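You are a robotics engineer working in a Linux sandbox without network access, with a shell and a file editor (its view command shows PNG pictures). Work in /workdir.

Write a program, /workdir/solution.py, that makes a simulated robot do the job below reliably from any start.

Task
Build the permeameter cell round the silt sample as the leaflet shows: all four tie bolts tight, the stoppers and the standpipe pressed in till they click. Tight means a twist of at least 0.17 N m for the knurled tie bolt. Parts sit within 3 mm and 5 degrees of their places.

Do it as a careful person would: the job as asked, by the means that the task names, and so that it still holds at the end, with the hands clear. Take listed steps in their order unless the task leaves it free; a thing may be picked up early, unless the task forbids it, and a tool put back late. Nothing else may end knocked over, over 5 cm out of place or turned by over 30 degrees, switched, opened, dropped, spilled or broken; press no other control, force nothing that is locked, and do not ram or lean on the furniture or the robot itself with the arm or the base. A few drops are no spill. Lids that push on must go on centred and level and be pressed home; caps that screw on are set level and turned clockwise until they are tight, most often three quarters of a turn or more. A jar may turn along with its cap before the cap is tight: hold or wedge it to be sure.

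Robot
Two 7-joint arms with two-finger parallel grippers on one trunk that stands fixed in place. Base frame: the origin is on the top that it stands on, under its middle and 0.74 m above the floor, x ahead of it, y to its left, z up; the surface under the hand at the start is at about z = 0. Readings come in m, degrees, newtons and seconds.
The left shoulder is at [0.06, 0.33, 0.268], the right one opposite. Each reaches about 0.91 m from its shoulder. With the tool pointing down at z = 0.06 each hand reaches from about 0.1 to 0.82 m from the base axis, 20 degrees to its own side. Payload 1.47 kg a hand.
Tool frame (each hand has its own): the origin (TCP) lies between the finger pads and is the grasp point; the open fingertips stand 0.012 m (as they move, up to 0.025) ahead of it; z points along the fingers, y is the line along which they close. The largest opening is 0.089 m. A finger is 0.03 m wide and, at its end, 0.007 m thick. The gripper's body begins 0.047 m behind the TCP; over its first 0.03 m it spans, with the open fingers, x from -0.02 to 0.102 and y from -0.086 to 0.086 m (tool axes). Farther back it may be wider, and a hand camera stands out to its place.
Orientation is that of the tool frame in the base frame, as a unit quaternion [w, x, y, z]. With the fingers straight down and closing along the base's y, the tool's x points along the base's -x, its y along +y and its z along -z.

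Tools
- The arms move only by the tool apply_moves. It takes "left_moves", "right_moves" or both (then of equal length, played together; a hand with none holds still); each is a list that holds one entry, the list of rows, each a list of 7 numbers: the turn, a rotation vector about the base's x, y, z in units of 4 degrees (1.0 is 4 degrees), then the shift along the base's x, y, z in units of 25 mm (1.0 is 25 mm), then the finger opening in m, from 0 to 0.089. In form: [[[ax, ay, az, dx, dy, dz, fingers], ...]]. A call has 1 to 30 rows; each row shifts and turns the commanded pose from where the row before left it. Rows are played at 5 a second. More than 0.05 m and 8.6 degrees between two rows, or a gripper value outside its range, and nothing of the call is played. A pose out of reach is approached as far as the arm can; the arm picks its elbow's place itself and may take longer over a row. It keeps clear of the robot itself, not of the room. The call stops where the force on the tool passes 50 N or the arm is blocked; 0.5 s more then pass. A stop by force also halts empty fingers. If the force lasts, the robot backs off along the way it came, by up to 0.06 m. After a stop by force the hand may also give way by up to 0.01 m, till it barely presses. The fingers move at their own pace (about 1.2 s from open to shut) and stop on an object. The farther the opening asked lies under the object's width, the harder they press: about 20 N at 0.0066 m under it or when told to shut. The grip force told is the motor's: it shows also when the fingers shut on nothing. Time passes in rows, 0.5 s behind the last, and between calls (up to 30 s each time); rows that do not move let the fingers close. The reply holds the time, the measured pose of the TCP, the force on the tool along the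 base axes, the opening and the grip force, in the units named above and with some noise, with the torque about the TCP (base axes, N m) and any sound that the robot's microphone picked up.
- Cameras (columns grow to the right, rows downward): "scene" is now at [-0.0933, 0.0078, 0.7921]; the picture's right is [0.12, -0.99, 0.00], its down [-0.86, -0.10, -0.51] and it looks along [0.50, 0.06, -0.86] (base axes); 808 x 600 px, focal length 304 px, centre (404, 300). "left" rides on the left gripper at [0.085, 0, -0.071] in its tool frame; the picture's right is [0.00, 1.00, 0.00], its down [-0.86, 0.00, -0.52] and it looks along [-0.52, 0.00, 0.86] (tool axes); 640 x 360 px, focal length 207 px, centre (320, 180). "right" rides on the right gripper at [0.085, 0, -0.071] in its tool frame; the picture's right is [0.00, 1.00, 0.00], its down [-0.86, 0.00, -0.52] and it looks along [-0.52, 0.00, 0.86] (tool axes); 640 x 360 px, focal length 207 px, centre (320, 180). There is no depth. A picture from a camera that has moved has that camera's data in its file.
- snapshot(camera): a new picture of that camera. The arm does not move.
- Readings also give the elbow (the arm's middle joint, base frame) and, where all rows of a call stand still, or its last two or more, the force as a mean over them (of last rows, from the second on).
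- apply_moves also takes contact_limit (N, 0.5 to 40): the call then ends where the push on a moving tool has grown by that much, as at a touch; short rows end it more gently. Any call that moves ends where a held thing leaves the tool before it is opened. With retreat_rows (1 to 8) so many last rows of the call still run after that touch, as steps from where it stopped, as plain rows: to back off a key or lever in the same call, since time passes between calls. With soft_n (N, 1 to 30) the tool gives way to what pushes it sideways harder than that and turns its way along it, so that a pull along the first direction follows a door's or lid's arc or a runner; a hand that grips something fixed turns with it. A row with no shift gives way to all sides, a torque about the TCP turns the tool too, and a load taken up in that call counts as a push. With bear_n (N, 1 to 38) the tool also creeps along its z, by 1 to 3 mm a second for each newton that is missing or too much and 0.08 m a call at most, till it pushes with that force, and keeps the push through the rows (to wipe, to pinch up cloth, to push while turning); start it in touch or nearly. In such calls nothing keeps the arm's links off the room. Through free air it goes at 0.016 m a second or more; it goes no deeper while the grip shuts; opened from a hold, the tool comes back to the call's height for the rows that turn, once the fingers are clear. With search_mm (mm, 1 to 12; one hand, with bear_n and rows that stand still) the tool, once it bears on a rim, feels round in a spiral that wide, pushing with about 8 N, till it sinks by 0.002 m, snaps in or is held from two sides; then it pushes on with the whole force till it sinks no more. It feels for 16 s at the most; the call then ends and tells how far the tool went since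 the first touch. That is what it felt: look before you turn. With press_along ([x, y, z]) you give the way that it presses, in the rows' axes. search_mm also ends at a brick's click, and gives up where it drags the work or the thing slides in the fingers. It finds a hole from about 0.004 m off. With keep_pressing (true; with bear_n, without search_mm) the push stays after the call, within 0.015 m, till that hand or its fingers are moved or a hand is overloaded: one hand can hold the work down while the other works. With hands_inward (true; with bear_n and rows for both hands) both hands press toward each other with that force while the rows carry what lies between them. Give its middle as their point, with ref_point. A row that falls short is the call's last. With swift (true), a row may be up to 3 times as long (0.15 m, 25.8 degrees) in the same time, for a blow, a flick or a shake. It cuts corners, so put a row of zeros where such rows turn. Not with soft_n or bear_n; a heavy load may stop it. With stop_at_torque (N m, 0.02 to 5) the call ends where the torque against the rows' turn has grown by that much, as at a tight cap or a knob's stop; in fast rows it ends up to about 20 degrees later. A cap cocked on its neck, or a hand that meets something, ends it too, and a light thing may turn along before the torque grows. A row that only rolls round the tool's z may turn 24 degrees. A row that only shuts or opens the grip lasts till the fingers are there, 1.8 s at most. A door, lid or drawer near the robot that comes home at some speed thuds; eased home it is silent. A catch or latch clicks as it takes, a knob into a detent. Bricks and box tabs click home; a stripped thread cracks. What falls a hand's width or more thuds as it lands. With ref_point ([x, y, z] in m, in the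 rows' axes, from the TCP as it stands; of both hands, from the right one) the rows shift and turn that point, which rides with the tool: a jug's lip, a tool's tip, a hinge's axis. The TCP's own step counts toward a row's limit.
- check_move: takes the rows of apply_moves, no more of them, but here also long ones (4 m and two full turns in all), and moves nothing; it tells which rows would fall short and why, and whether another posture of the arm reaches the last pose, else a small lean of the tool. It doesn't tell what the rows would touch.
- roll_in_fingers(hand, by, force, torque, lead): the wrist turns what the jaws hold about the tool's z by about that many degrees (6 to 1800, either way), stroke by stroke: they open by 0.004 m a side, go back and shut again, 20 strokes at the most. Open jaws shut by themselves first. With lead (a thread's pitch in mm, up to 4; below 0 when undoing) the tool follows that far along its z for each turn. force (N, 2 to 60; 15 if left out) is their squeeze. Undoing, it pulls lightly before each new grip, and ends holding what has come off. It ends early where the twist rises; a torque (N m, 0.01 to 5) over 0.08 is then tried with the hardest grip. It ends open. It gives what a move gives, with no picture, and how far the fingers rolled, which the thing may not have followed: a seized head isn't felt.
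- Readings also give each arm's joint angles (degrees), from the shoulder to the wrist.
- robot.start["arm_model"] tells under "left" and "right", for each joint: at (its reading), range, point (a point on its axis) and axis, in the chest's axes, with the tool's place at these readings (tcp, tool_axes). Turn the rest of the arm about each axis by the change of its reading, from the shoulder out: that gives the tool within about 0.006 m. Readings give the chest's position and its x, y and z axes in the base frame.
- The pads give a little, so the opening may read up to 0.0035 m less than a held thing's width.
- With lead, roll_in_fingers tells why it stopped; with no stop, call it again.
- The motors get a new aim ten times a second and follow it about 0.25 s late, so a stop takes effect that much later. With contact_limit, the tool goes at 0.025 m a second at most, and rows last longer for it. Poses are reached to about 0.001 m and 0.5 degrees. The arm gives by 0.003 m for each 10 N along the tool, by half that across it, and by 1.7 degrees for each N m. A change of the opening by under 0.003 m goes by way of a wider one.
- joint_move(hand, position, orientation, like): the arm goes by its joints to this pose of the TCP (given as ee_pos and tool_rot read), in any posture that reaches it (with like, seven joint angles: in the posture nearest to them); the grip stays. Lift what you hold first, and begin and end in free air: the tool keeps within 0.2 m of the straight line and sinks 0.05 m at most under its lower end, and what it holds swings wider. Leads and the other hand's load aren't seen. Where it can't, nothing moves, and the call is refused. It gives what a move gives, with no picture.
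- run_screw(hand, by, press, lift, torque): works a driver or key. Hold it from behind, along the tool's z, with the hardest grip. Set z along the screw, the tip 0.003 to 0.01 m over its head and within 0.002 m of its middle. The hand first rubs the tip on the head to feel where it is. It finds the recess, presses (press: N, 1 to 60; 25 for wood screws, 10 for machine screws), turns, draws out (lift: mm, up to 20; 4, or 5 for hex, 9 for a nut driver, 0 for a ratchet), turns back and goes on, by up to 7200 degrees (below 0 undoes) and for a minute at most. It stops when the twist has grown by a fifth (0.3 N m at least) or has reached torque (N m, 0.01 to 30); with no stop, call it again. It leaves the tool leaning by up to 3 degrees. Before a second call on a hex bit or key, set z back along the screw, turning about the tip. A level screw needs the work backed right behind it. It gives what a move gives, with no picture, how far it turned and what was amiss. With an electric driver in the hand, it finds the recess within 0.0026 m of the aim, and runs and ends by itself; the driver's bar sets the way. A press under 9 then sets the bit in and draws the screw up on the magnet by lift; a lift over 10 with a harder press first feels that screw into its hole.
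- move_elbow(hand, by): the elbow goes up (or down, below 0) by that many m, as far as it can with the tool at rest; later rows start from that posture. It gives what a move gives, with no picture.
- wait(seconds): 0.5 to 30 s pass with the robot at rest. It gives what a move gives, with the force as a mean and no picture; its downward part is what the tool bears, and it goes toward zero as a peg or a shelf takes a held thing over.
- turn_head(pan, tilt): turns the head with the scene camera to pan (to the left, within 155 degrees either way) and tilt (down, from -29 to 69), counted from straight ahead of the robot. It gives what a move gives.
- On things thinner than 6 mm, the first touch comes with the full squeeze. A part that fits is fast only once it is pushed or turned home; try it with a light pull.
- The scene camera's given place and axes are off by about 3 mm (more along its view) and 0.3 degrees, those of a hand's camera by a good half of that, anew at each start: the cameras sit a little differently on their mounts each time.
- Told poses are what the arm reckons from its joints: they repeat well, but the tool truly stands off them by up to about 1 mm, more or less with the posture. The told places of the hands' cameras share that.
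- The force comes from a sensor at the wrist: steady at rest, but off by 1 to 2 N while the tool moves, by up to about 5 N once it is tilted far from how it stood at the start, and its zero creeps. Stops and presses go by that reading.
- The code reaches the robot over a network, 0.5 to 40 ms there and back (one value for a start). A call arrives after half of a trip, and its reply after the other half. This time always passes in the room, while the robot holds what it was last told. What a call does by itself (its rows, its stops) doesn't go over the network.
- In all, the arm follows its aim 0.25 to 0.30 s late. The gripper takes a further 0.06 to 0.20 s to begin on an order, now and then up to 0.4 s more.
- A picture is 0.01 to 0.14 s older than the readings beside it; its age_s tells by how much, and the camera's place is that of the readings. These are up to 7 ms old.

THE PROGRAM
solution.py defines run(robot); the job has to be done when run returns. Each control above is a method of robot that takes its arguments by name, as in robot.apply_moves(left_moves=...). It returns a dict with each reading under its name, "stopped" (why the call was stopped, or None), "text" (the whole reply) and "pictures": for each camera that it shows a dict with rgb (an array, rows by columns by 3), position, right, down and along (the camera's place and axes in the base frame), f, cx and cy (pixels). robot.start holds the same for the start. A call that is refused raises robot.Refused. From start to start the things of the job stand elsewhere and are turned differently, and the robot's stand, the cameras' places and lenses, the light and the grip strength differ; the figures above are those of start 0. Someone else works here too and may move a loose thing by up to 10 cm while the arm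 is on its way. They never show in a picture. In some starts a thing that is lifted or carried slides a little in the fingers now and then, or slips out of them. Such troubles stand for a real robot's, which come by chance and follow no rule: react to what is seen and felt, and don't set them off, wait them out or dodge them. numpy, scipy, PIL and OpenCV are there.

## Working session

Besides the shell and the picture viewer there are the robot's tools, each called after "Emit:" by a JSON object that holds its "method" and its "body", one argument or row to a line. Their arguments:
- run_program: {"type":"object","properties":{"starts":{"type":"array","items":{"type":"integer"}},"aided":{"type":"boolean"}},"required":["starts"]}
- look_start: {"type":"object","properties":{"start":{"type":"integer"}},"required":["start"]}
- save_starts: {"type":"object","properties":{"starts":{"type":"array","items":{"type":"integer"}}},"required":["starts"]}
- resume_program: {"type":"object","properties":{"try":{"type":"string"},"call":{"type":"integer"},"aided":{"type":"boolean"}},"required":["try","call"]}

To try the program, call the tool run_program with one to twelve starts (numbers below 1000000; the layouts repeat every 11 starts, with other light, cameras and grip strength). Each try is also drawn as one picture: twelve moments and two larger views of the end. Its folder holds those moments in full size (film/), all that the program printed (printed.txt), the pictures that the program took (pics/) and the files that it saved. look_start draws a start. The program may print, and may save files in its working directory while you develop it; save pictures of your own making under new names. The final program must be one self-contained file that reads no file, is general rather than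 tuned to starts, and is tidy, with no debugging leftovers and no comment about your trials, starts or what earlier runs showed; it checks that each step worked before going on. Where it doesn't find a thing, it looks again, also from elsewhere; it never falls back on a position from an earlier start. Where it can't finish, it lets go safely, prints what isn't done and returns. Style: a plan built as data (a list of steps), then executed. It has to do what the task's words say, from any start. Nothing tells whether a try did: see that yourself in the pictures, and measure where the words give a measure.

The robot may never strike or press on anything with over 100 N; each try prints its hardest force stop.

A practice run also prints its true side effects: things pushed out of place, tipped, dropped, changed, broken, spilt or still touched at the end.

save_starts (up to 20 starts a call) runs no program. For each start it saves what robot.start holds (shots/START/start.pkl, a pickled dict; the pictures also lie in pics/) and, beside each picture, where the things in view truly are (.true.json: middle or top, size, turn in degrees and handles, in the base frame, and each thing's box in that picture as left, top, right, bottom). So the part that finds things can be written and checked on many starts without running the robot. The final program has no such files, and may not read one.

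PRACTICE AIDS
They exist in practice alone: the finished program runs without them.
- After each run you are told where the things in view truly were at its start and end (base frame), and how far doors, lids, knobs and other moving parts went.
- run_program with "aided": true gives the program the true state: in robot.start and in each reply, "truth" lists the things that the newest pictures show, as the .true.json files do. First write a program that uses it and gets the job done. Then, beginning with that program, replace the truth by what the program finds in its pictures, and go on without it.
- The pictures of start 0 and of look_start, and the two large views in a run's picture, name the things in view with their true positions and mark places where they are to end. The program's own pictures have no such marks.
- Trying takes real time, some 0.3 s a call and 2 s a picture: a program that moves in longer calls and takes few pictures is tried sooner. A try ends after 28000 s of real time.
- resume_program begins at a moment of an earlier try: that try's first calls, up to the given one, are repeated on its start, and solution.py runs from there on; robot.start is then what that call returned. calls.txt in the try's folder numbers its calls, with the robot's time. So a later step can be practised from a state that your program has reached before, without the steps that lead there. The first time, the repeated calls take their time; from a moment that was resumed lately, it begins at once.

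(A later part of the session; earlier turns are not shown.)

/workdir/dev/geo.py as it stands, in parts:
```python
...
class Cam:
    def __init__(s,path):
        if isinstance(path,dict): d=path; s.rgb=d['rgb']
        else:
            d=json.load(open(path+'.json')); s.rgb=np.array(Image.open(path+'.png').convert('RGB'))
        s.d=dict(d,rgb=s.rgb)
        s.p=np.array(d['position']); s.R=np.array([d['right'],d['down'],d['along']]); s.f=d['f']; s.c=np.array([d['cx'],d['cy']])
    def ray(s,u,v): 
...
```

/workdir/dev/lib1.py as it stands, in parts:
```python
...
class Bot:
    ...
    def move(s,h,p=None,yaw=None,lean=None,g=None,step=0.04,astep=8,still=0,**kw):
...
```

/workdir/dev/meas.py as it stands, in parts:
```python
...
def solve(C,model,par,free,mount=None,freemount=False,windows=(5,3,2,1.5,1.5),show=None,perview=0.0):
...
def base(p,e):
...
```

```bash
cd /workdir; cat runs/005*/printed.txt | grep -v '^left_\|^right_tool\|^right_w'
```

```text
[ 0.56 -0.06  0.1 ] still 0 {} [-0.5  0.5  0.4] [-0.16 -0.    0.08] [0.0, -0.3, -0.2] 2.0 1.93
   wait [-0.5  0.4  0.1] [-0.24 -0.08  0.08] [-0.1, 0.0, -0.1]
   wait [-0.5  0.4  0.1] [-0.24 -0.08  0.08] [0.0, 0.0, 0.1]
[ 0.56 -0.06  0.1 ] still 0 {} [0.5 0.3 0. ] [-0.24 -0.08  0.08] [0.1, 0.1, 0.1] 0.7 0.67
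   wait [0.5 0.3 0. ] [-0.24 -0.08  0.08] [0.1, 0.2, 0.0]
[ 0.56 -0.06  0.1 ] still 0 {} [-0.7 -0.8 -0.1] [-0.24 -0.24  0.08] [-0.2, 0.0, 0.1] 0.8 0.57
   wait [-0.7 -0.8  0. ] [-0.24 -0.08  0.08] [0.2, -0.2, 0.0]
[ 0.5603 -0.06    0.1   ] still 0 {} [0.1 0.1 0.3] [-0.24 -0.08  0.08] [0.1, 0.3, 0.0] 0.8 0.83
   wait [0.1 0.2 0.2] [-0.24 -0.08  0.08] [-0.1, 0.2, 0.3]
[ 0.5603 -0.0597  0.1   ] still 0 {} [ 0.1 -0.1  0.3] [-0.24 -0.08  0.08] [0.0, 0.1, 0.2] 0.7 0.74
   wait [ 0.1 -0.1  0.3] [-0.24 -0.08  0.08] [-0.1, -0.3, 0.2]
[ 0.5613 -0.0597  0.1   ] still 0 {} [ 0.3 -0.4  0.1] [-0.24 -0.08  0.08] [0.0, 0.1, 0.1] 0.8 0.57
   wait [ 0.3 -0.3  0.1] [-0.24 -0.08  0.08] [-0.1, -0.2, 0.0]
[ 0.5613 -0.0607  0.1   ] still 0 {} [0.3 0.7 0.1] [-0.24 -0.08  0.08] [0.0, 0.2, 0.0] 0.8 0.86
   wait [0.3 0.7 0.1] [-0.24 -0.08  0.08] [0.0, -0.2, -0.1]
[ 0.5613 -0.0607  0.07  ] still 0 {} [ 0.1 -0.1 -0.1] [-0.24 -0.24  0.08] [-0.2, -0.4, 0.4] 0.7 0.63
   wait [-0.2 -0.3 -0.5] [-0.24 -0.08  0.08] [0.3, 0.0, 0.1]
[ 0.5613 -0.0607  0.1   ] still 3 {} [ 0.  -0.2  0.4] [ 0.16  0.   -0.  ] [-0.2, -0.1, -0.1] 1.4 0.94
[ 0.5613 -0.0607  0.07  ] still 0 {'step': 0.004} [-0.2  0.2 -1.2] [ 0.16  0.   -0.  ] [0.0, 0.2, 0.2] 2.2 1.84
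   wait [-0.1  0.2 -0.6] [ 0.16  0.   -0.  ] [0.2, 0.1, 0.0]
[ 0.5613 -0.0607  0.1   ] still 3 {} [-0.6 -0.2  0.4] [0.16 0.   0.08] [-0.1, 0.1, 0.1] 1.3 1.31
[ 0.5613 -0.0607  0.07  ] still 0 {'contact_limit': 3} [ 0.4 -0.2 -0.5] [ 0.16  0.   -0.  ] [0.0, 0.1, 0.0] 1.8 1.49
   wait [ 0.5 -0.1  0. ] [ 0.16  0.   -0.  ] [0.0, 0.0, 0.1]
[ 0.5613 -0.0607  0.1   ] still 3 {'g': 0.0} [-0.2  0.3  0.1] [-0.    0.16  0.16] [-0.1, 0.3, 0.0] 1.4 1.64
[ 0.5613 -0.0607  0.1   ] still 3 {} [-0.1  0.2  0. ] [-0.    0.16  0.16] [0.1, 0.2, 0.0] 1.3 1.19
[ 0.5613 -0.0607  0.035 ] still 2 {} [ 0.1  0.  -0.4] [-0.    0.16  0.16] [0.1, 0.0, 0.0] 1.4 1.06
STOP stopped in row 12 (right hand): the force on the tool changed by as much as was asked; the commanded pose now lies on the row's line, as far along as the tool got
[ 0.5613 -0.0607  0.015 ] still 0 {'contact_limit': 3, 'step': 0.001} [0. 0. 0.] [-0.    0.16  0.16] [0.2, 0.4, 0.5] 3.0 2.07
time_s: 35.1
   wait [-0.1  0.   0. ] [-0.    0.16  0.16] [-0.2, -0.2, 0.5]
   wait [-0.1  0.   0. ] [-0.    0.16  0.16] [-0.1, -0.1, 0.0]
[0.5614, -0.061, 0.0243] [0.0, 0.0, 0.2]
[ 0.5613 -0.0607  0.035 ] still 2 {} [ 0.7 -0.4 -0.1] [-0.    0.16  0.16] [-0.1, 0.3, 0.2] 1.2 0.89
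STOP stopped in row 4 (right hand): the force on the tool changed by as much as was asked; the commanded pose now lies on the row's line, as far along as the tool got
[ 0.5613 -0.0607  0.015 ] still 0 {'contact_limit': 3, 'step': 0.005} [0. 0. 0.] [-0.    0.16  0.16] [-0.4, -0.3, 0.7] 1.4 1.55
   wait [0. 0. 0.] [-0.    0.16  0.16] [-0.5, -0.3, 0.1]
[ 0.5613 -0.0607  0.028 ] still 2 {} [-0.1  0.6 -0.7] [-0.    0.16  0.16] [-0.3, 0.0, -0.1] 1.1 0.91
time_s: 45.5
   wait [ 0.2  0.  -2.9] [-0.    0.16  0.16] [-2.0, -0.9, 4.4]
time_s: 49.1
   wait [0.  0.1 0. ] [-0.    0.16  0.16] [-5.4, -2.8, 10.1]
[ 0.5613 -0.0607  0.1   ] still 2 {} [-0.1 -0.3 -5.2] [-0.    0.16  0.16] [-0.2, 0.2, 0.3] 1.3 1.16
```

```bash
cd /workdir; cat dev/lib1.py > solution.py; cat >> solution.py <<'EOF'
def run(robot):
    b=Bot(robot); h='right'
    b.move(h,[0.45,-0.2,0.3],-90); b.move(h,[0.56,-0.06,0.15],still=3)
    def series(tag,ds,n=1,still=1,**kw):
        p=np.array(b.last[h+'_ee_pos']); E=[]
        for d in ds:
            d=np.array(d,float)/1000
            rows=[[0,0,0,*[float(x) for x in d/n/0.025],0.089]]*n+[[0,0,0,0,0,0,0.089]]*still
            b.last=robot.apply_moves(right_moves=[rows],**kw); p=p+d
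            E.append((np.array(b.last[h+'_ee_pos'])-p)*1000)
        print(tag); print(np.round(np.array(E).T,1))
    np.set_printoptions(linewidth=200,suppress=True)
    series('zero',[[0,0,0]]*5)
    series('x0.1',[[0.1,0,0]]*12)
    series('x0.5',[[0.5,0,0],[-0.5,0,0]]*6)
    series('z10',[[0,0,-10],[0,0,10]]*7)
    series('z10n8',[[0,0,-10],[0,0,10]]*5,n=8)
    series('z10cl',[[0,0,-10],[0,0,10]]*5,contact_limit=3)
    series('bear',[[0,0,0]]*4,still=1,bear_n=2)
EOF
```

```text
(no output)
```

Emit:
{"method": "run_program", "body": {
  "starts": [4]
}}

```text
start 4: the program ran to its end; ended at 86 s after 69 calls; force stops 0; side effects: none; picture: runs/006_start4/film.png
truly, at the start (base frame, m): permeameter base middle [0.405, -0.064, 0.017], turned 85.0 degrees; porous stone middle [0.588, -0.244, 0.011], turned 91.0 degrees; rubber gasket middle [0.51, -0.246, 0.015], turned 91.0 degrees; sample ring middle [0.428, -0.248, 0.032], turned 91.0 degrees; porous stone middle [0.591, -0.348, 0.011], turned 91.0 degrees; rubber gasket middle [0.513, -0.35, 0.015], turned 91.0 degrees; cell spring middle [0.431, -0.352, 0.021], turned 91.0 degrees; cell collar middle [0.352, -0.302, 0.026], turned 91.0 degrees; cell head plate middle [0.585, 0.193, 0.023], turned 90.0 degrees; bolt bush middle [0.495, 0.112, 0.013], turned 90.0 degrees; bolt bush middle [0.495, 0.166, 0.013], turned 90.0 degrees; bolt bush middle [0.494, 0.22, 0.013], turned 90.0 degrees; bolt bush middle [0.494, 0.274, 0.013], turned 90.0 degrees; knurled tie bolt middle [0.361, 0.111, 0.078], turned 90.0 degrees; knurled tie bolt middle [0.361, 0.165, 0.078], turned 90.0 degrees; knurled tie bolt middle [0.36, 0.219, 0.078], turned 90.0 degrees
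truly, at the end (base frame, m): permeameter base middle [0.405, -0.064, 0.017], turned 85.0 degrees; porous stone middle [0.588, -0.244, 0.011], turned 91.0 degrees; rubber gasket middle [0.51, -0.246, 0.015], turned 91.0 degrees; sample ring middle [0.428, -0.248, 0.032], turned 91.0 degrees; porous stone middle [0.591, -0.348, 0.011], turned 91.0 degrees; rubber gasket middle [0.513, -0.35, 0.015], turned 91.0 degrees; cell spring middle [0.431, -0.352, 0.021], turned 91.0 degrees; cell collar middle [0.352, -0.302, 0.026], turned 91.0 degrees; cell head plate middle [0.585, 0.193, 0.023], turned 90.0 degrees; bolt bush middle [0.495, 0.112, 0.013], turned 90.0 degrees; bolt bush middle [0.495, 0.166, 0.013], turned 90.0 degrees; bolt bush middle [0.494, 0.22, 0.013], turned 90.0 degrees; bolt bush middle [0.494, 0.274, 0.013], turned 90.0 degrees; knurled tie bolt middle [0.361, 0.111, 0.078], turned 90.0 degrees; knurled tie bolt middle [0.361, 0.165, 0.078], turned 90.0 degrees; knurled tie bolt middle [0.36, 0.219, 0.078], turned 90.0 degrees
zero
[[ 0.   0.   0.   0.   0. ]
 [ 0.  -0.1 -0.1 -0.1 -0.1]
 [ 0.2  0.2  0.2  0.2  0.2]]
x0.1
[[-0.1 -0.2 -0.3 -0.4  0.9  0.7  0.6  0.5  0.4  0.3  0.2  0.1]
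 [ 0.   0.   0.   0.  -0.1 -0.1 -0.1 -0.1 -0.1 -0.1 -0.1 -0.1]
 [ 0.   0.   0.   0.   0.2  0.1  0.1  0.1  0.1  0.1  0.1  0.1]]
x0.5
[[ 0.5  0.9  0.5  0.9  0.4  0.9  0.4  0.9  0.4  0.9  0.4  0.9]
 [-0.1 -0.1  0.   0.   0.   0.   0.   0.   0.   0.   0.   0. ]
 [ 0.1  0.1  0.2  0.1  0.2  0.2  0.1  0.2  0.2  0.2  0.2  0.2]]
z10
[[-0.6 -0.7 -0.4 -0.8 -0.4 -0.7 -0.2 -0.5 -0.9 -0.4 -0.4 -0.4 -1.  -0.2]
 [ 0.   0.1  0.2 -0.1  0.4  0.   0.1  0.2  0.1  0.4  0.3  0.3  0.3 -0.1]
 [ 0.1 -0.4  0.5  0.4 -0.1  0.3  0.4  0.2  0.   0.2 -0.1  0.4 -0.3  0.3]]
z10n8
[[-0.6 -0.3 -0.2 -0.5 -0.4 -0.2 -0.5  0.  -0.4 -0.3]
 [ 0.   0.1  0.4  0.3  0.7  0.4  0.5  0.3  0.1  0.1]
 [ 0.5  0.2 -0.1  0.1  0.3 -0.6  0.4  0.2 -0.2 -0.4]]
z10cl
[[-0.4 -0.5 -0.1 -0.1 -0.1  0.1  0.1 -0.5 -0.1 -0.1]
 [ 0.1 -0.1  0.1  0.1  0.   0.4  0.3  0.2  0.   0.2]
 [-0.1  0.9  0.6  0.1  0.3  0.6  0.   0.2 -0.1 -0.1]]
bear
[[-0.1 -0.1 -0.2 -0.2]
 [-0.1  0.1 -0.1 -0.1]
 [-0.9 -3.1 -5.3 -6.1]]
```

```bash
cd /workdir; df -h . | tail -1; ls runs; cat > dev/p1_vision.py <<'EOF'
"""Builds the permeameter cell as its leaflet shows.

Lengths are in mm and angles in degrees; a pose is a 4 x 4 matrix in the robot's base frame.
A part's frame has its origin under the part's middle, z up.  A hand's frame is its tool
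frame turned over, so that z points up the fingers and an upright part lies square in it.
"""
from dataclasses import dataclass
from itertools import combinations
from typing import Callable

import cv2
import numpy as np
from scipy.ndimage import gaussian_filter1d
from scipy.optimize import least_squares
from scipy.spatial.transform import Rotation


class Trouble(Exception):
    """Something did not go as it should."""


# ---------------------------------------------------------------- poses

def pose_at(x=0.0, y=0.0, z=0.0, yaw=0.0, lean_x=0.0, lean_y=0.0):
    pose = np.eye(4)
    turn = Rotation.from_rotvec([lean_x, lean_y, 0], degrees=True) * Rotation.from_euler("z", yaw, degrees=True)
    pose[:3, :3], pose[:3, 3] = turn.as_matrix(), (x, y, z)
    return pose


def numbers_of(pose, near_yaw=0.0):
    """The six arguments of pose_at for a pose, with the yaw nearest to near_yaw."""
    axis = np.cross([0, 0, 1], pose[:3, 2])
    lean = axis / max(np.linalg.norm(axis), 1e-12) * tilt_of(pose)
    flat = Rotation.from_rotvec(-lean, degrees=True).as_matrix() @ pose[:3, :3]
    yaw = np.degrees(np.arctan2(flat[1, 0], flat[0, 0]))
    return np.array([*pose[:3, 3], near_yaw + wrap(yaw - near_yaw), *lean[:2]])


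def tilt_of(pose):
    return np.degrees(np.arccos(np.clip(pose[2, 2], -1, 1)))


def yaw_of(pose):
    return numbers_of(pose)[3]


def wrap(angle, period=360.0):
    return (angle + period / 2) % period - period / 2


def apply(pose, points):
    return np.asarray(points, float) @ pose[:3, :3].T + pose[:3, 3]


def apart(a, b):
    """Level distance between two poses."""
    return float(np.linalg.norm(a[:2, 3] - b[:2, 3]))


inverse = np.linalg.inv


# ---------------------------------------------------------------- shapes

# What grows across an outline toward the part's inside, as weights of red, green and blue.
WARM, LIGHT, DARK = (1, 0, -1), (0.6, 0.6, 0.6), (-0.6, -0.6, -0.6)
TEAL, RED, ANY = (-0.7, 1.4, -0.7), (1, -1, 0), (0, 0, 0)


def against(cue):
    return tuple(-c for c in cue)


def arc(centre, radius, cue, middle=0.0, half=180.0):
    """Outline samples, a row each: point, direction (the inside is on its left) and cue."""
    count = int(np.clip(np.radians(2 * half) * radius / 2.5, 6, 48))
    a = np.radians(middle + half * ((np.arange(count) + 0.5) / count * 2 - 1))
    out = np.stack([np.cos(a), np.sin(a), 0 * a], 1)
    return np.hstack([centre + radius * out, np.cross([0, 0, 1], out), np.tile(cue, (count, 1))])


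def line(a, b, cue, spacing=4.0):
    a, b = np.array(a, float), np.array(b, float)
    length = np.linalg.norm(b - a)
    count = max(2, int(length / spacing))
    points = a + ((np.arange(count) + 0.5) / count)[:, None] * (b - a)
    return np.hstack([points, np.tile([*(b - a) / length, *cue], (count, 1))])


def bearing(eye, x=0.0, y=0.0):
    return np.degrees(np.arctan2(eye[1] - y, eye[0] - x))


def flanks(eye, radius, low, high, cue, x=0.0, y=0.0):
    """The two straight sides of an upright cylinder as the eye sees them."""
    reach = np.hypot(eye[0] - x, eye[1] - y)
    if reach < 1.5 * radius:
        return []
    half, sides = np.degrees(np.arccos(radius / reach)), []
    for sign, heights in ((1, (low, high)), (-1, (high, low))):
        a = np.radians(bearing(eye, x, y) + sign * half)
        sides.append(line(*[(x + radius * np.cos(a), y + radius * np.sin(a), z) for z in heights], cue))
    return sides


def drum(eye, radius, low, high, cue, x=0.0, y=0.0):
    """The whole outline of an upright cylinder."""
    near, reach = bearing(eye, x, y), np.hypot(eye[0] - x, eye[1] - y)
    half = np.degrees(np.arccos(min(1.0, radius / max(reach, 1e-6))))
    edges = [arc((x, y, high), radius, cue, near + 180, 175 - half)]
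    if half > 15:
        edges.append(arc((x, y, low), radius, cue, near, half - 5))
    return edges + flanks(eye, radius, low, high, cue, x, y)


def bore(eye, radius, low, high, cue):
    """The opening that shows through a tube, if any does."""
    near = bearing(eye)
    overlap = np.hypot(eye[0], eye[1]) * (high - low) / (eye[2] - low) / (2 * radius)
    if overlap > 0.9:
        return []
    half = np.degrees(np.arccos(overlap)) - 8
    return [arc((0, 0, high), radius, against(cue), near, half),
            arc((0, 0, low), radius, against(cue), near + 180, half)]


def rectangle(half_x, half_y, z, cue):
    corners = [(half_x, -half_y, z), (half_x, half_y, z), (-half_x, half_y, z), (-half_x, -half_y, z)]
    return [line(a, b, cue) for a, b in zip(corners, corners[1:] + corners[:1])]


def spots(z, *radii):
    """Points on a level face, for a test of its colour."""
    a = np.radians(np.arange(0, 360, 30))
    return np.vstack([np.stack([r * np.cos(a), r * np.sin(a), z + 0 * a], 1) for r in radii])


@dataclass(frozen=True, eq=False)
class Solid:
    """An upright cylinder (half_y is None) or a box, in the frame of a pose."""
    pose: np.ndarray
    low: float
    high: float
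    half_x: float
    half_y: float = None

    def gap(self, points):
        """How far points lie outside; below zero inside."""
        p = apply(inverse(self.pose), points)
        if self.half_y is None:
            sides = [np.hypot(p[..., 0], p[..., 1]) - self.half_x]
        else:
            sides = [abs(p[..., 0]) - self.half_x, abs(p[..., 1]) - self.half_y]
        out = np.stack(sides + [np.maximum(self.low - p[..., 2], p[..., 2] - self.high)])
        return np.linalg.norm(np.maximum(out, 0), axis=0) + np.minimum(out.max(0), 0)

    def moved(self, pose):
        return Solid(pose @ self.pose, self.low, self.high, self.half_x, self.half_y)


def solid(low, high, half_x, half_y=None, x=0.0, y=0.0):
    return Solid(pose_at(x, y), low, high, half_x, half_y)


# ---------------------------------------------------------------- the kit

CORNERS = [(46, 34), (-46, -34), (-46, 34), (46, -34)]      # crosswise, as bolts are tightened
PORT_PITCH = 24
TRAY_FLOOR = 4


@dataclass(frozen=True, eq=False)
class Part:
    name: str
    outline: Callable       # eye in the part's frame -> outline samples
    solids: tuple
    colour: str = None      # the class of colour that its face shows ...
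    face: np.ndarray = None  # ... at these points
    stored_at: float = TRAY_FLOOR  # height of its origin in the tray
    width: float = 0.0      # between the fingers
    tips: float = 0.0       # height of the fingertips over its origin in a grip
    squeeze: float = 7.0    # how far under the width the fingers are told to shut

    @property
    def height(self):
        return max(s.high for s in self.solids)

    @property
    def radius(self):
        return max(np.hypot(s.half_x, s.half_y or 0) for s in self.solids)

    def samples(self, eye):
        return np.vstack(self.outline(eye))

    def body(self, pose):
        return [s.moved(pose) for s in self.solids]


def base_outline(eye):
    return [edge for x, y in CORNERS for edge in drum(eye, 8.7, 20.5, 32.7, WARM, x, y)]


def ring_outline(eye):
    return [arc((0, 0, 55.7), 27, ANY)] + bore(eye, 22.8, 52, 55.7, against(WARM))


def head_outline(eye):
    return (rectangle(58, 46, 15.5, TEAL) + [arc((x, y, 15.5), 5.6, against(TEAL)) for x, y in CORNERS]
            + [arc((k * PORT_PITCH, 0, 37), 7.1, WARM) for k in (-1, 0, 1)])


BASE = Part("base", base_outline, (solid(0, 20, 75, 58), *[solid(20, 33, 9, x=x, y=y) for x, y in CORNERS]),
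            stored_at=0)
SOCKET = Part("socket", lambda eye: drum(eye, 8.7, 20.5, 32.7, WARM), (solid(20, 33, 9),),
              "brass", spots(33, 7), stored_at=0)
STONE = Part("porous stone", lambda eye: drum(eye, 22, 0.4, 12.3, WARM), (solid(0, 13, 22),),
             "stone", spots(13, 8, 17), width=44, tips=5.5, squeeze=5)
GASKET = Part("rubber gasket", lambda eye: drum(eye, 29.1, 0.4, 4.6, DARK) + bore(eye, 22.8, 0.4, 4.6, DARK),
              (solid(0, 5, 29),), "black", spots(5, 26), stored_at=12, width=58, tips=0.5, squeeze=2)
RING = Part("sample ring", ring_outline, (solid(0, 56, 27),), "silt", spots(52, 6, 14), width=54, tips=26)
SPRING = Part("cell spring", lambda eye: drum(eye, 16.7, 0.5, 33.3, LIGHT), (solid(0, 34, 17),),
              width=34, tips=8, squeeze=4)
COLLAR = Part("cell collar", lambda eye: drum(eye, 29.1, 0, 43.6, LIGHT) + bore(eye, 23, 0, 43.6, LIGHT),
              (solid(0, 44, 29),), width=58, tips=16)
HEAD = Part("head plate", head_outline, (solid(4, 16, 58, 46), solid(16, 37, 31, 10)), width=20, tips=17.5)
BUSH = Part("bolt bush", lambda eye: drum(eye, 9.5, 6, 13, LIGHT) + [arc((0, 0, 12.3), 3.2, DARK)],
            (solid(0, 13, 9.5),), "white", spots(13, 7), stored_at=6, width=19, tips=7, squeeze=5)
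BOLT = Part("tie bolt", lambda eye: drum(eye, 12.3, 135.5, 147.8, DARK), (solid(135, 148, 12.5), solid(0, 135, 2.5)),
            "black", spots(148, 4, 9), width=24.6, tips=133)
STOPPER = Part("stopper", lambda eye: drum(eye, 6.6, 9.3, 25, RED), (solid(0, 25, 6.5),),
               "red", spots(25, 3.5), stored_at=8, width=13, tips=11)
PIPE = Part("standpipe", lambda eye: drum(eye, 7.1, 9.2, 23.6, WARM), (solid(0, 148, 7),),
            "brass", spots(17, 3), stored_at=8, width=12, tips=112)


# ---------------------------------------------------------------- pictures

class View:
    """A picture, white-balanced, with its camera; mount corrects the camera's told place."""

    def __init__(self, picture, mount=np.zeros(6), blocks=()):
        self.picture, self.blocks = picture, list(blocks)
        self.focal, self.centre = picture["f"], np.array([picture["cx"], picture["cy"]])
        self.set_mount(mount)
        rgb = np.asarray(picture["rgb"], np.float32)
        some = rgb[::4, ::4].reshape(-1, 3)
        grey = some[(np.ptp(some, axis=1) < 0.22 * some.max(1)) & (some.max(1) < 250) & (some.min(1) > 90)]
        cast = np.median(grey / grey.mean(1, keepdims=True), axis=0) if len(grey) > 50 else np.ones(3)
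        self.image = rgb / cast.astype(np.float32)
        self.white = float(np.percentile(some.mean(1), 92))

    def set_mount(self, mount):
        told = np.array([self.picture[k] for k in ("right", "down", "along")], float)
        self.eye = 1000 * np.asarray(self.picture["position"], float) + mount[:3] @ told
        self.axes = Rotation.from_rotvec(mount[3:], degrees=True).as_matrix().T @ told

    def project(self, points):
        p = (points - self.eye) @ self.axes.T
        return p[..., :2] / np.maximum(p[..., 2:], 1.0) * self.focal + self.centre

    def on_level(self, pixels, z):
        """The points at height z that the pixels show; nan where they look upward."""
        flat = (np.asarray(pixels, float) - self.centre) / self.focal
        rays = np.concatenate([flat, np.ones_like(flat[..., :1])], -1) @ self.axes
        return self.eye + rays * (z - self.eye[2]) / np.where(rays[..., 2:] < -0.05, rays[..., 2:], np.nan)

    def read(self, pixels, image=None):
        image = self.image if image is None else image
        flat = pixels.reshape(-1, 2).astype(np.float32) - 0.5
        padded = np.pad(flat, ((0, -len(flat) % 1024), (0, 0))).reshape(-1, 1024, 2)
        values = cv2.remap(image, padded, None, cv2.INTER_LINEAR, borderMode=cv2.BORDER_REPLICATE)
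        return values.reshape(-1, *image.shape[2:])[:len(flat)].reshape(*pixels.shape[:-1], *image.shape[2:])

    def in_frame(self, pixels):
        return ((pixels > 3) & (pixels < np.array(self.image.shape[1::-1]) - 3)).all(-1)

    def sees(self, points, blocks=()):
        """Which points are in the picture and behind neither the fingers nor the given solids."""
        seen = self.in_frame(self.project(points))
        rays = self.eye - points
        rays /= np.linalg.norm(rays, axis=1, keepdims=True)
        way = points[:, None] + np.arange(2.0, np.linalg.norm(self.eye - points, axis=1).max() - 30, 3.0)[:, None] * rays[:, None]
        for block in [*self.blocks, *blocks]:
            seen &= block.gap(way).min(1, initial=np.inf) > 0.3
        return seen

    def mask(self, colour):
        """The pixels of a class of colour."""
        r, g, b = np.moveaxis(cv2.GaussianBlur(self.image, (0, 0), 1.5 if colour == "stone" else 0.6), 2, 0) + 2
        light, warmth = (r + g + b) / 3 / self.white, (r - b) / (r + b)
        tests = {
            "brass": lambda: (warmth > 0.2) & (g > 0.6 * r) & (g - b > 0.8 * (r - g)),
            "stone": lambda: (warmth > 0.025) & (warmth < 0.22) & (light > 0.4),
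            "silt": lambda: (warmth > 0.14) & (g > 0.55 * r) & (g - b < 1.4 * (r - g)) & (light < 0.75),
            "black": lambda: (light < 0.42) & (abs(warmth) < 0.17) & (abs(r - g) < 0.2 * g),
            "white": lambda: (light > 0.6) & (abs(warmth) < 0.12),
            "red": lambda: (r > 1.6 * g) & (r > 1.5 * b),
            "teal": lambda: (g > 1.45 * r) & (g > 0.85 * b),
            "blue": lambda: (warmth < -0.17) & (b > 1.2 * g),
        }
        return tests[colour]().astype(np.float32)

    def normals(self, points, directions):
        """The pixels of outline points, and the outline's outward normals there."""
        pixels = self.project(points)
        along = self.project(points + 0.1 * directions) - pixels
        along /= np.maximum(np.linalg.norm(along, axis=-1, keepdims=True), 1e-9)
        return pixels, np.stack([-along[..., 1], along[..., 0]], -1)

    def edges(self, pixels, normals, cues, window):
        """For each outline point: how far out along its normal an edge lies, and how strong it is."""
        steps = np.arange(-window - 2, window + 2.01, 0.25)
        sideways = normals[:, None, None, ::-1] * [1, -1] * np.array([-1.0, 0, 1])[:, None]
        strips = self.read(pixels[:, None, None] + steps[:, None, None] * normals[:, None, None] + sideways)
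        slope = -4 * gaussian_filter1d(strips.mean(2), 2.0, axis=1, order=1)[:, 8:-8]
        slope, steps = contrast(slope, cues[:, None]), steps[8:-8]
        best = np.clip(np.argmax(slope * np.exp(-0.5 * (steps / window) ** 2), 1), 1, len(steps) - 2)
        before, peak, after = (slope[np.arange(len(best)), best + k] for k in (-1, 0, 1))
        nudge = np.clip(0.5 * (before - after) / np.minimum(before - 2 * peak + after, -1e-6), -1, 1)
        return steps[best] + 0.25 * nudge, peak

    def agreement(self, points, directions, cues, blur=0.8):
        """How well outline points (..., n, 3) lie on edges of their kind, from -1 to 1 for each."""
        pixels, normals = self.normals(points, directions)
        soft = cv2.GaussianBlur(self.image, (0, 0), blur)
        step = contrast(self.read(pixels - blur * normals, soft) - self.read(pixels + blur * normals, soft), cues)
        return step / (abs(step) + 8) * self.in_frame(pixels)


def contrast(change, cues):
    return np.where(cues.any(-1), (change * cues).sum(-1), np.linalg.norm(change, axis=-1))


# ---------------------------------------------------------------- finding and fitting

ON_LEVEL = (20, 20, 0.15, 0, 0, 0)      # spreads, as the arguments of pose_at: a round part that stands
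TURNING = (20, 20, 0.15, 20, 0, 0)      # a plate that lies flat


@dataclass
class Fit:
    pose: np.ndarray
    match: float            # the share of the visible outline that lies on an edge
    seen: float             # the share of the outline that is visible


def match_outline(view, part, pose, window, blocks=()):
    """The part's visible outline points, with the edge pixel, normal and weight found for each."""
    samples = part.samples(apply(inverse(pose), view.eye))
    seen = view.sees(apply(pose, samples[:, :3]), blocks)
    samples = samples[seen]
    if len(samples) < 6:
        return None
    pixels, normals = view.normals(apply(pose, samples[:, :3]), samples[:, 3:6] @ pose[:3, :3].T)
    offset, strength = view.edges(pixels, normals, samples[:, 6:], window)
    weight = np.clip((strength - 1.5) / 4, 0, 1)
    return samples[:, :3], pixels + offset[:, None] * normals, normals, weight, seen.mean()


def misses(view, pose, matches):
    points, pixels, normals = matches[:3]
    return ((view.project(apply(pose, points)) - pixels) * normals).sum(1)


def fit(view, part, guess, spread, blocks=(), windows=(3.0, 2.0, 1.5), pivot=0.0, start=np.zeros(6)):
    """Moves a guessed pose till the part's outline lies on the picture's edges.

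    spread is how far each of the six numbers may be off, in the guess's frame and about a
    point that lies pivot up the part's axis.
    """
    spread = np.array(spread, float)
    free, change = np.flatnonzero(spread), np.array(start, float)

    def posed(numbers):
        return guess @ pose_at(z=pivot) @ pose_at(*numbers) @ pose_at(z=-pivot)

    for window in windows:
        matches = match_outline(view, part, posed(change), window, blocks)
        if matches is None:
            return Fit(guess, 0.0, 0.0)
        miss = misses(view, posed(change), matches)
        slopes = np.stack([misses(view, posed(change + 0.1 * np.eye(6)[k]), matches) - miss for k in free], 1) / 0.1
        step, prior = np.zeros(len(free)), (0.8 / spread[free]) ** 2
        for scale in np.geomspace(window, 0.4, 6):
            weight = matches[3] / (1 + ((miss + slopes @ step) / scale) ** 2)
            step = -np.linalg.solve(slopes.T @ (weight[:, None] * slopes) + np.diag(prior),
                                    slopes.T @ (weight * miss) + prior * change[free])
        change[free] += step
    return Fit(posed(change), float(np.mean(matches[3] * (abs(miss + slopes @ step) < 0.9))), matches[4])


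def find_round(view, part, z, around, reach, most=6):
    """Places within reach of a point where a round part may stand at height z, as fits, best first."""
    pitch = max(1.0, 0.8 * (view.eye[2] - z - part.height) / view.focal)
    span = np.arange(-reach, reach + pitch, pitch)
    places = np.stack([*np.meshgrid(around[0] + span, around[1] + span), np.full((len(span),) * 2, z)], -1)
    places = places.reshape(-1, 3)
    places = places[view.in_frame(view.project(places + [0, 0, part.height / 2]))]
    share = np.ones(len(places))
    if part.colour and len(places):
        mask = view.mask(part.colour)
        places = places[view.read(view.project(places[:, None] + part.face[::4]), mask).mean(1) > 0.45]
        if len(places):
            share = view.read(view.project(places[:, None] + part.face), mask).mean(1)
    if not len(places):
        return []
    score, to_eye = np.zeros(len(places)), view.eye - places
    distance = np.hypot(to_eye[:, 0], to_eye[:, 1])
    band = (distance // 25).astype(int)
    for k in np.unique(band):
        these = band == k
        samples = part.samples((25 * k + 12.5, 0, to_eye[0, 2]))[::2]
        ahead = to_eye[these] * [1, 1, 0] / np.maximum(distance[these, None], 1e-6)
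        axes = np.stack([ahead, np.cross([0, 0, 1], ahead), np.tile([0, 0, 1.0], (len(ahead), 1))], 1)
        score[these] = view.agreement(places[these, None] + samples[:, :3] @ axes, samples[:, 3:6] @ axes,
                                      samples[:, 6:]).mean(1) * share[these]
    fits = []
    while len(fits) < most and score.max() > 0.12:
        place = places[np.argmax(score)]
        score[np.linalg.norm(places - place, axis=1) < 1.2 * part.radius] = 0
        fits.append(fit(view, part, pose_at(*place), ON_LEVEL, windows=(2.0, 1.5)))
    return sorted(fits, key=lambda f: -f.match)


def blobs(view, colour, z, least_area):
    """The outlines, on the level z, of the patches of a colour that are at least so large."""
    contours, _ = cv2.findContours(view.mask(colour).astype(np.uint8), cv2.RETR_EXTERNAL, cv2.CHAIN_APPROX_NONE)
    outlines = [view.on_level(c[:, 0] + 0.5, z)[:, :2].astype(np.float32) for c in contours]
    return [o for o in outlines if np.isfinite(o).all() and cv2.contourArea(o) >= least_area]


def find_base(view, blocks=()):
    """The base, told by its four brass sockets; None if it does not show."""
    centres = [o.mean(0) for o in blobs(view, "brass", 27, 60) if cv2.contourArea(o) < 900]
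    guesses = []
    for a, b in combinations(centres, 2):
        if abs(np.linalg.norm(b - a) - 2 * np.hypot(*CORNERS[0])) < 8:
            for x, y in CORNERS[1:3]:
                guess = pose_at(*(a + b) / 2, 0, bearing(b - a) - bearing((x, y)))
                sockets = apply(guess, [(*c, 0) for c in CORNERS])[:, None, :2]
                if (np.linalg.norm(sockets - np.array(centres), axis=2).min(1) < 8).sum() >= 3:
                    guesses.append(guess)
    best = max((fit(view, BASE, g, TURNING, blocks, (4.0, 2.5, 1.5)) for g in guesses), key=lambda f: f.match, default=None)
    return best if best and best.match > 0.5 else None


def find_head(view, z):
    """The head plate, told by its colour, as fits, best first."""
    fits = []
    for outline in blobs(view, "teal", z + 16, 5000):
        centre, sides, turn = cv2.minAreaRect(outline)
        if max(sides) < 170:
            guess = pose_at(*centre, z, turn + (90 if sides[0] < sides[1] else 0))
            fits.append(fit(view, HEAD, guess, TURNING, windows=(8.0, 5.0, 3.0, 2.0, 1.5)))
    return sorted(fits, key=lambda f: -f.match)


def calibrate(views, base):
    """The camera's mount and the base's pose that agree best with views of the base from several sides."""
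    spread = np.array([2, 2, 4, 0.2, 0.2, 0.2])
    poses = [fit(v, BASE, base, (20, 20, 5, 20, 0, 0), windows=(6.0, 4.0, 2.0, 1.5, 1.5)).pose for v in views]
    matches = [match_outline(v, BASE, pose, 1.5) for v, pose in zip(views, poses)]
    if any(m is None for m in matches):
        raise Trouble("the base does not show in every view")

    def residuals(x):
        for view in views:
            view.set_mount(x[:6])
        pose = pose_at(x[6], x[7], 0, x[8])
        return np.concatenate([misses(v, pose, m) * m[3] for v, m in zip(views, matches)] + [2.0 * x[:6] / spread])

    first = least_squares(residuals, np.r_[np.zeros(6), base[:2, 3], yaw_of(base)], loss="soft_l1", f_scale=0.5)
    if np.median(abs(residuals(first.x))) > 0.5:
        raise Trouble("the views of the base do not agree")
    return first.x[:6], pose_at(first.x[6], first.x[7], 0, first.x[8])
EOF
cat > dev/t_find.py <<'EOF'
import sys,pickle,json,glob,time
from p1_vision import *
np.set_printoptions(precision=2,suppress=True,linewidth=160)
L=pickle.load(open('../runs/004_start4/log.pkl','rb'))
V=[View(l['pic']) for l in L]
t=time.time(); f=find_base(V[11]); print(numbers_of(f.pose),f.match,time.time()-t)
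for idx in ((11,8,13),(11,6,10),(11,7,9,12),range(6,14)):
    t=time.time(); m,b=calibrate([View(L[i]['pic']) for i in idx],f.pose); print(m,numbers_of(b),time.time()-t)
names={'porous stone':STONE,'rubber gasket':GASKET,'sample ring':RING,'cell spring':SPRING,'cell collar':COLLAR,'bolt bush':BUSH,'knurled tie bolt':BOLT,'st':STOPPER,'pipe':PIPE}
for s in (1,2,4,6,7,10):
    d=pickle.load(open(f'../shots/{s}/start.pkl','rb')); T=json.load(open(f'../shots/{s}/pics/000_scene.true.json'))['things']
    print('start',s,[ (c,None if (f:=find_base(View(d['pictures'][c]))) is None else round(f.match,2)) for c in ('scene','left','right')], [round(f.match,2) for f in find_head(View(d['pictures']['left']),4)])
    for n,p in names.items():
        cam='right' if p in(STONE,GASKET,RING,SPRING,COLLAR) else 'left'
        v=View(d['pictures'][cam]); tr=np.array([t['centre'][:2] for t in T if t['name']==n] or [[0,0]])*1000
        c=[t for t in T if t['name']==('sample ring' if cam=='right' else 'bolt bush')][0]['centre']
        t=time.time(); F=find_round(v,p,p.stored_at,(470,c[1]*1000),200)
        print('  ',n,round(time.time()-t,1),[(round(f.match,2),int(np.linalg.norm(tr-f.pose[:2,3],axis=1).min())) for f in F])
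EOF
cd dev; python3 t_find.py
```

```text
/dev/vda        252G  1.5G   80G   2% /
002_start0
003_start0
004_start4
005_start4
006_start4
[403.53 -73.8    0.04 -94.98   0.     0.  ] 0.99 0.027675151824951172
[0.48 0.71 1.32 0.11 0.04 0.  ] [403.46 -74.44   0.   -94.97   0.     0.  ] 0.07634663581848145
[ 0.24  1.28  1.22  0.28  0.1  -0.  ] [403.63 -74.55   0.   -94.98   0.     0.  ] 0.07310724258422852
[ 0.32  0.66  0.78  0.17  0.1  -0.  ] [403.71 -74.63   0.   -94.97   0.     0.  ] 0.09397459030151367
[0.37 0.88 1.07 0.18 0.07 0.  ] [403.62 -74.59   0.   -94.98   0.     0.  ] 0.19067788124084473
start 1 [('scene', 1.0), ('left', 1.0), ('right', 1.0)] [0.95]
   porous stone 0.1 [(1.0, 5), (0.89, 5)]
   rubber gasket 0.1 [(0.84, 3), (0.83, 3), (0.68, 83), (0.66, 83), (0.42, 156), (0.37, 146)]
   sample ring 0.1 [(0.95, 3)]
   cell spring 0.5 [(0.98, 4), (0.72, 225), (0.62, 132), (0.56, 309), (0.51, 227), (0.51, 197)]
   cell collar 0.9 [(0.94, 3), (0.53, 99), (0.53, 326), (0.51, 115), (0.45, 243), (0.43, 266)]
   bolt bush 0.2 [(0.85, 2), (0.85, 2), (0.82, 2), (0.76, 2), (0.58, 157), (0.46, 157)]
   knurled tie bolt 0.3 [(0.89, 0), (0.79, 1), (0.71, 1), (0.62, 240), (0.57, 181), (0.54, 55)]
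   st 0.0 [(1.0, 488), (1.0, 460), (1.0, 459), (1.0, 487)]
   pipe 0.1 [(0.91, 501), (0.91, 563), (0.91, 563), (0.77, 621), (0.73, 642), (0.73, 631)]
start 2 [('scene', 0.93), ('left', 0.92), ('right', 1.0)] [0.93]
   porous stone 0.1 [(1.0, 5), (1.0, 5)]
   rubber gasket 0.1 [(0.84, 5), (0.76, 4), (0.75, 81), (0.74, 82)]
   sample ring 0.1 [(0.99, 4)]
   cell spring 0.4 [(1.0, 5), (0.63, 24), (0.53, 164), (0.51, 82), (0.46, 238), (0.46, 267)]
   cell collar 0.9 [(0.82, 4), (0.43, 260), (0.41, 109), (0.4, 259), (0.38, 229), (0.3, 213)]
   bolt bush 0.2 [(1.0, 3), (1.0, 2), (1.0, 2), (0.97, 2), (0.64, 157), (0.49, 158)]
   knurled tie bolt 0.3 [(0.86, 1), (0.79, 51), (0.71, 1), (0.62, 1), (0.37, 304), (0.28, 256)]
   st 0.0 [(1.0, 506), (1.0, 471), (1.0, 505)]
   pipe 0.1 [(1.0, 501), (1.0, 501), (0.82, 627), (0.73, 652), (0.5, 537), (0.45, 541)]
start 4 [('scene', 0.78), ('left', 0.91), ('right', 0.93)] [0.97]
   porous stone 0.1 [(1.0, 1), (1.0, 1), (0.32, 80), (0.28, 68), (0.23, 96), (0.21, 101)]
   rubber gasket 0.1 [(0.85, 2), (0.72, 2), (0.53, 77), (0.53, 78)]
   sample ring 0.0 [(0.9, 1)]
   cell spring 0.3 [(0.94, 1), (0.67, 122), (0.67, 191), (0.64, 160), (0.62, 216), (0.59, 220)]
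   cell collar 0.7 [(0.98, 2), (0.47, 100), (0.43, 216), (0.4, 178), (0.37, 226), (0.36, 286)]
   bolt bush 0.2 [(0.85, 2), (0.82, 3), (0.82, 2), (0.76, 3), (0.37, 176), (0.35, 203)]
   knurled tie bolt 0.3 [(0.71, 1), (0.68, 53), (0.68, 3), (0.66, 4), (0.35, 195), (0.35, 211)]
   st 0.0 [(1.0, 457), (1.0, 477), (1.0, 457), (1.0, 476), (1.0, 456)]
   pipe 0.1 [(0.95, 447), (0.86, 379), (0.82, 627), (0.77, 620), (0.77, 635), (0.73, 409)]
start 6 [('scene', 0.89), ('left', 0.89), ('right', 1.0)] [0.95]
   porous stone 0.1 [(1.0, 0), (1.0, 0), (0.26, 72), (0.24, 78), (0.22, 76), (0.2, 69)]
   rubber gasket 0.0 [(0.84, 1), (0.84, 0)]
   sample ring 0.0 [(1.0, 0)]
   cell spring 0.4 [(0.96, 1), (0.62, 134), (0.56, 193), (0.53, 163), (0.46, 129), (0.29, 228)]
   cell collar 0.8 [(0.99, 1), (0.45, 94), (0.36, 267), (0.33, 328), (0.3, 320), (0.27, 222)]
   bolt bush 0.2 [(0.88, 1), (0.82, 1), (0.76, 2), (0.76, 2), (0.61, 193), (0.42, 248)]
   knurled tie bolt 0.3 [(0.68, 1), (0.64, 55), (0.51, 220), (0.46, 185), (0.45, 358), (0.41, 204)]
   st 0.0 [(1.0, 571), (1.0, 530), (1.0, 530), (1.0, 570)]
   pipe 0.1 [(1.0, 496), (0.95, 496), (0.73, 679), (0.73, 708), (0.73, 693), (0.5, 537)]
start 7 [('scene', 1.0), ('left', 0.88), ('right', 0.94)] [0.89]
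   porous stone 0.1 [(1.0, 2), (1.0, 2)]
   rubber gasket 0.1 [(0.84, 0), (0.75, 0), (0.59, 81), (0.58, 81), (0.38, 160), (0.34, 141)]
   sample ring 0.0 [(0.94, 0)]
   cell spring 0.4 [(1.0, 2), (0.56, 229), (0.55, 201), (0.51, 164), (0.51, 220), (0.35, 267)]
   cell collar 0.9 [(0.8, 0), (0.54, 95), (0.48, 248), (0.43, 318), (0.41, 262), (0.41, 228)]
   bolt bush 0.1 [(1.0, 3), (1.0, 3), (1.0, 4), (0.82, 3), (0.66, 156), (0.55, 157)]
   knurled tie bolt 0.3 [(0.85, 55), (0.65, 3), (0.64, 3), (0.59, 2), (0.46, 192), (0.4, 218)]
   st 0.0 [(1.0, 463), (1.0, 496), (1.0, 495), (1.0, 462)]
   pipe 0.1 [(1.0, 409), (1.0, 474), (1.0, 645), (1.0, 409), (0.77, 623), (0.45, 448)]
start 10 [('scene', 0.97), ('left', 0.96), ('right', 0.88)] [0.87]
   porous stone 0.1 [(1.0, 6), (1.0, 6), (0.22, 294), (0.21, 260), (0.19, 173), (0.18, 212)]
   rubber gasket 0.1 [(0.85, 4), (0.69, 2), (0.58, 84), (0.56, 84), (0.29, 158), (0.27, 145)]
   sample ring 0.1 [(0.83, 2)]
   cell spring 0.5 [(0.98, 4), (0.52, 96), (0.49, 166), (0.46, 237), (0.44, 192), (0.42, 228)]
   cell collar 1.2 [(0.76, 1), (0.58, 95), (0.41, 267), (0.39, 336), (0.36, 255), (0.33, 320)]
   bolt bush 0.2 [(1.0, 1), (1.0, 1), (0.91, 2), (0.79, 2), (0.4, 220), (0.4, 202)]
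   knurled tie bolt 0.3 [(1.0, 53), (0.97, 1), (0.93, 1), (0.65, 61), (0.44, 225), (0.39, 226)]
   st 0.0 [(1.0, 526), (1.0, 490), (1.0, 491), (1.0, 526)]
   pipe 0.1 [(0.95, 490), (0.91, 425), (0.77, 644), (0.77, 668), (0.64, 468), (0.59, 469)]
```

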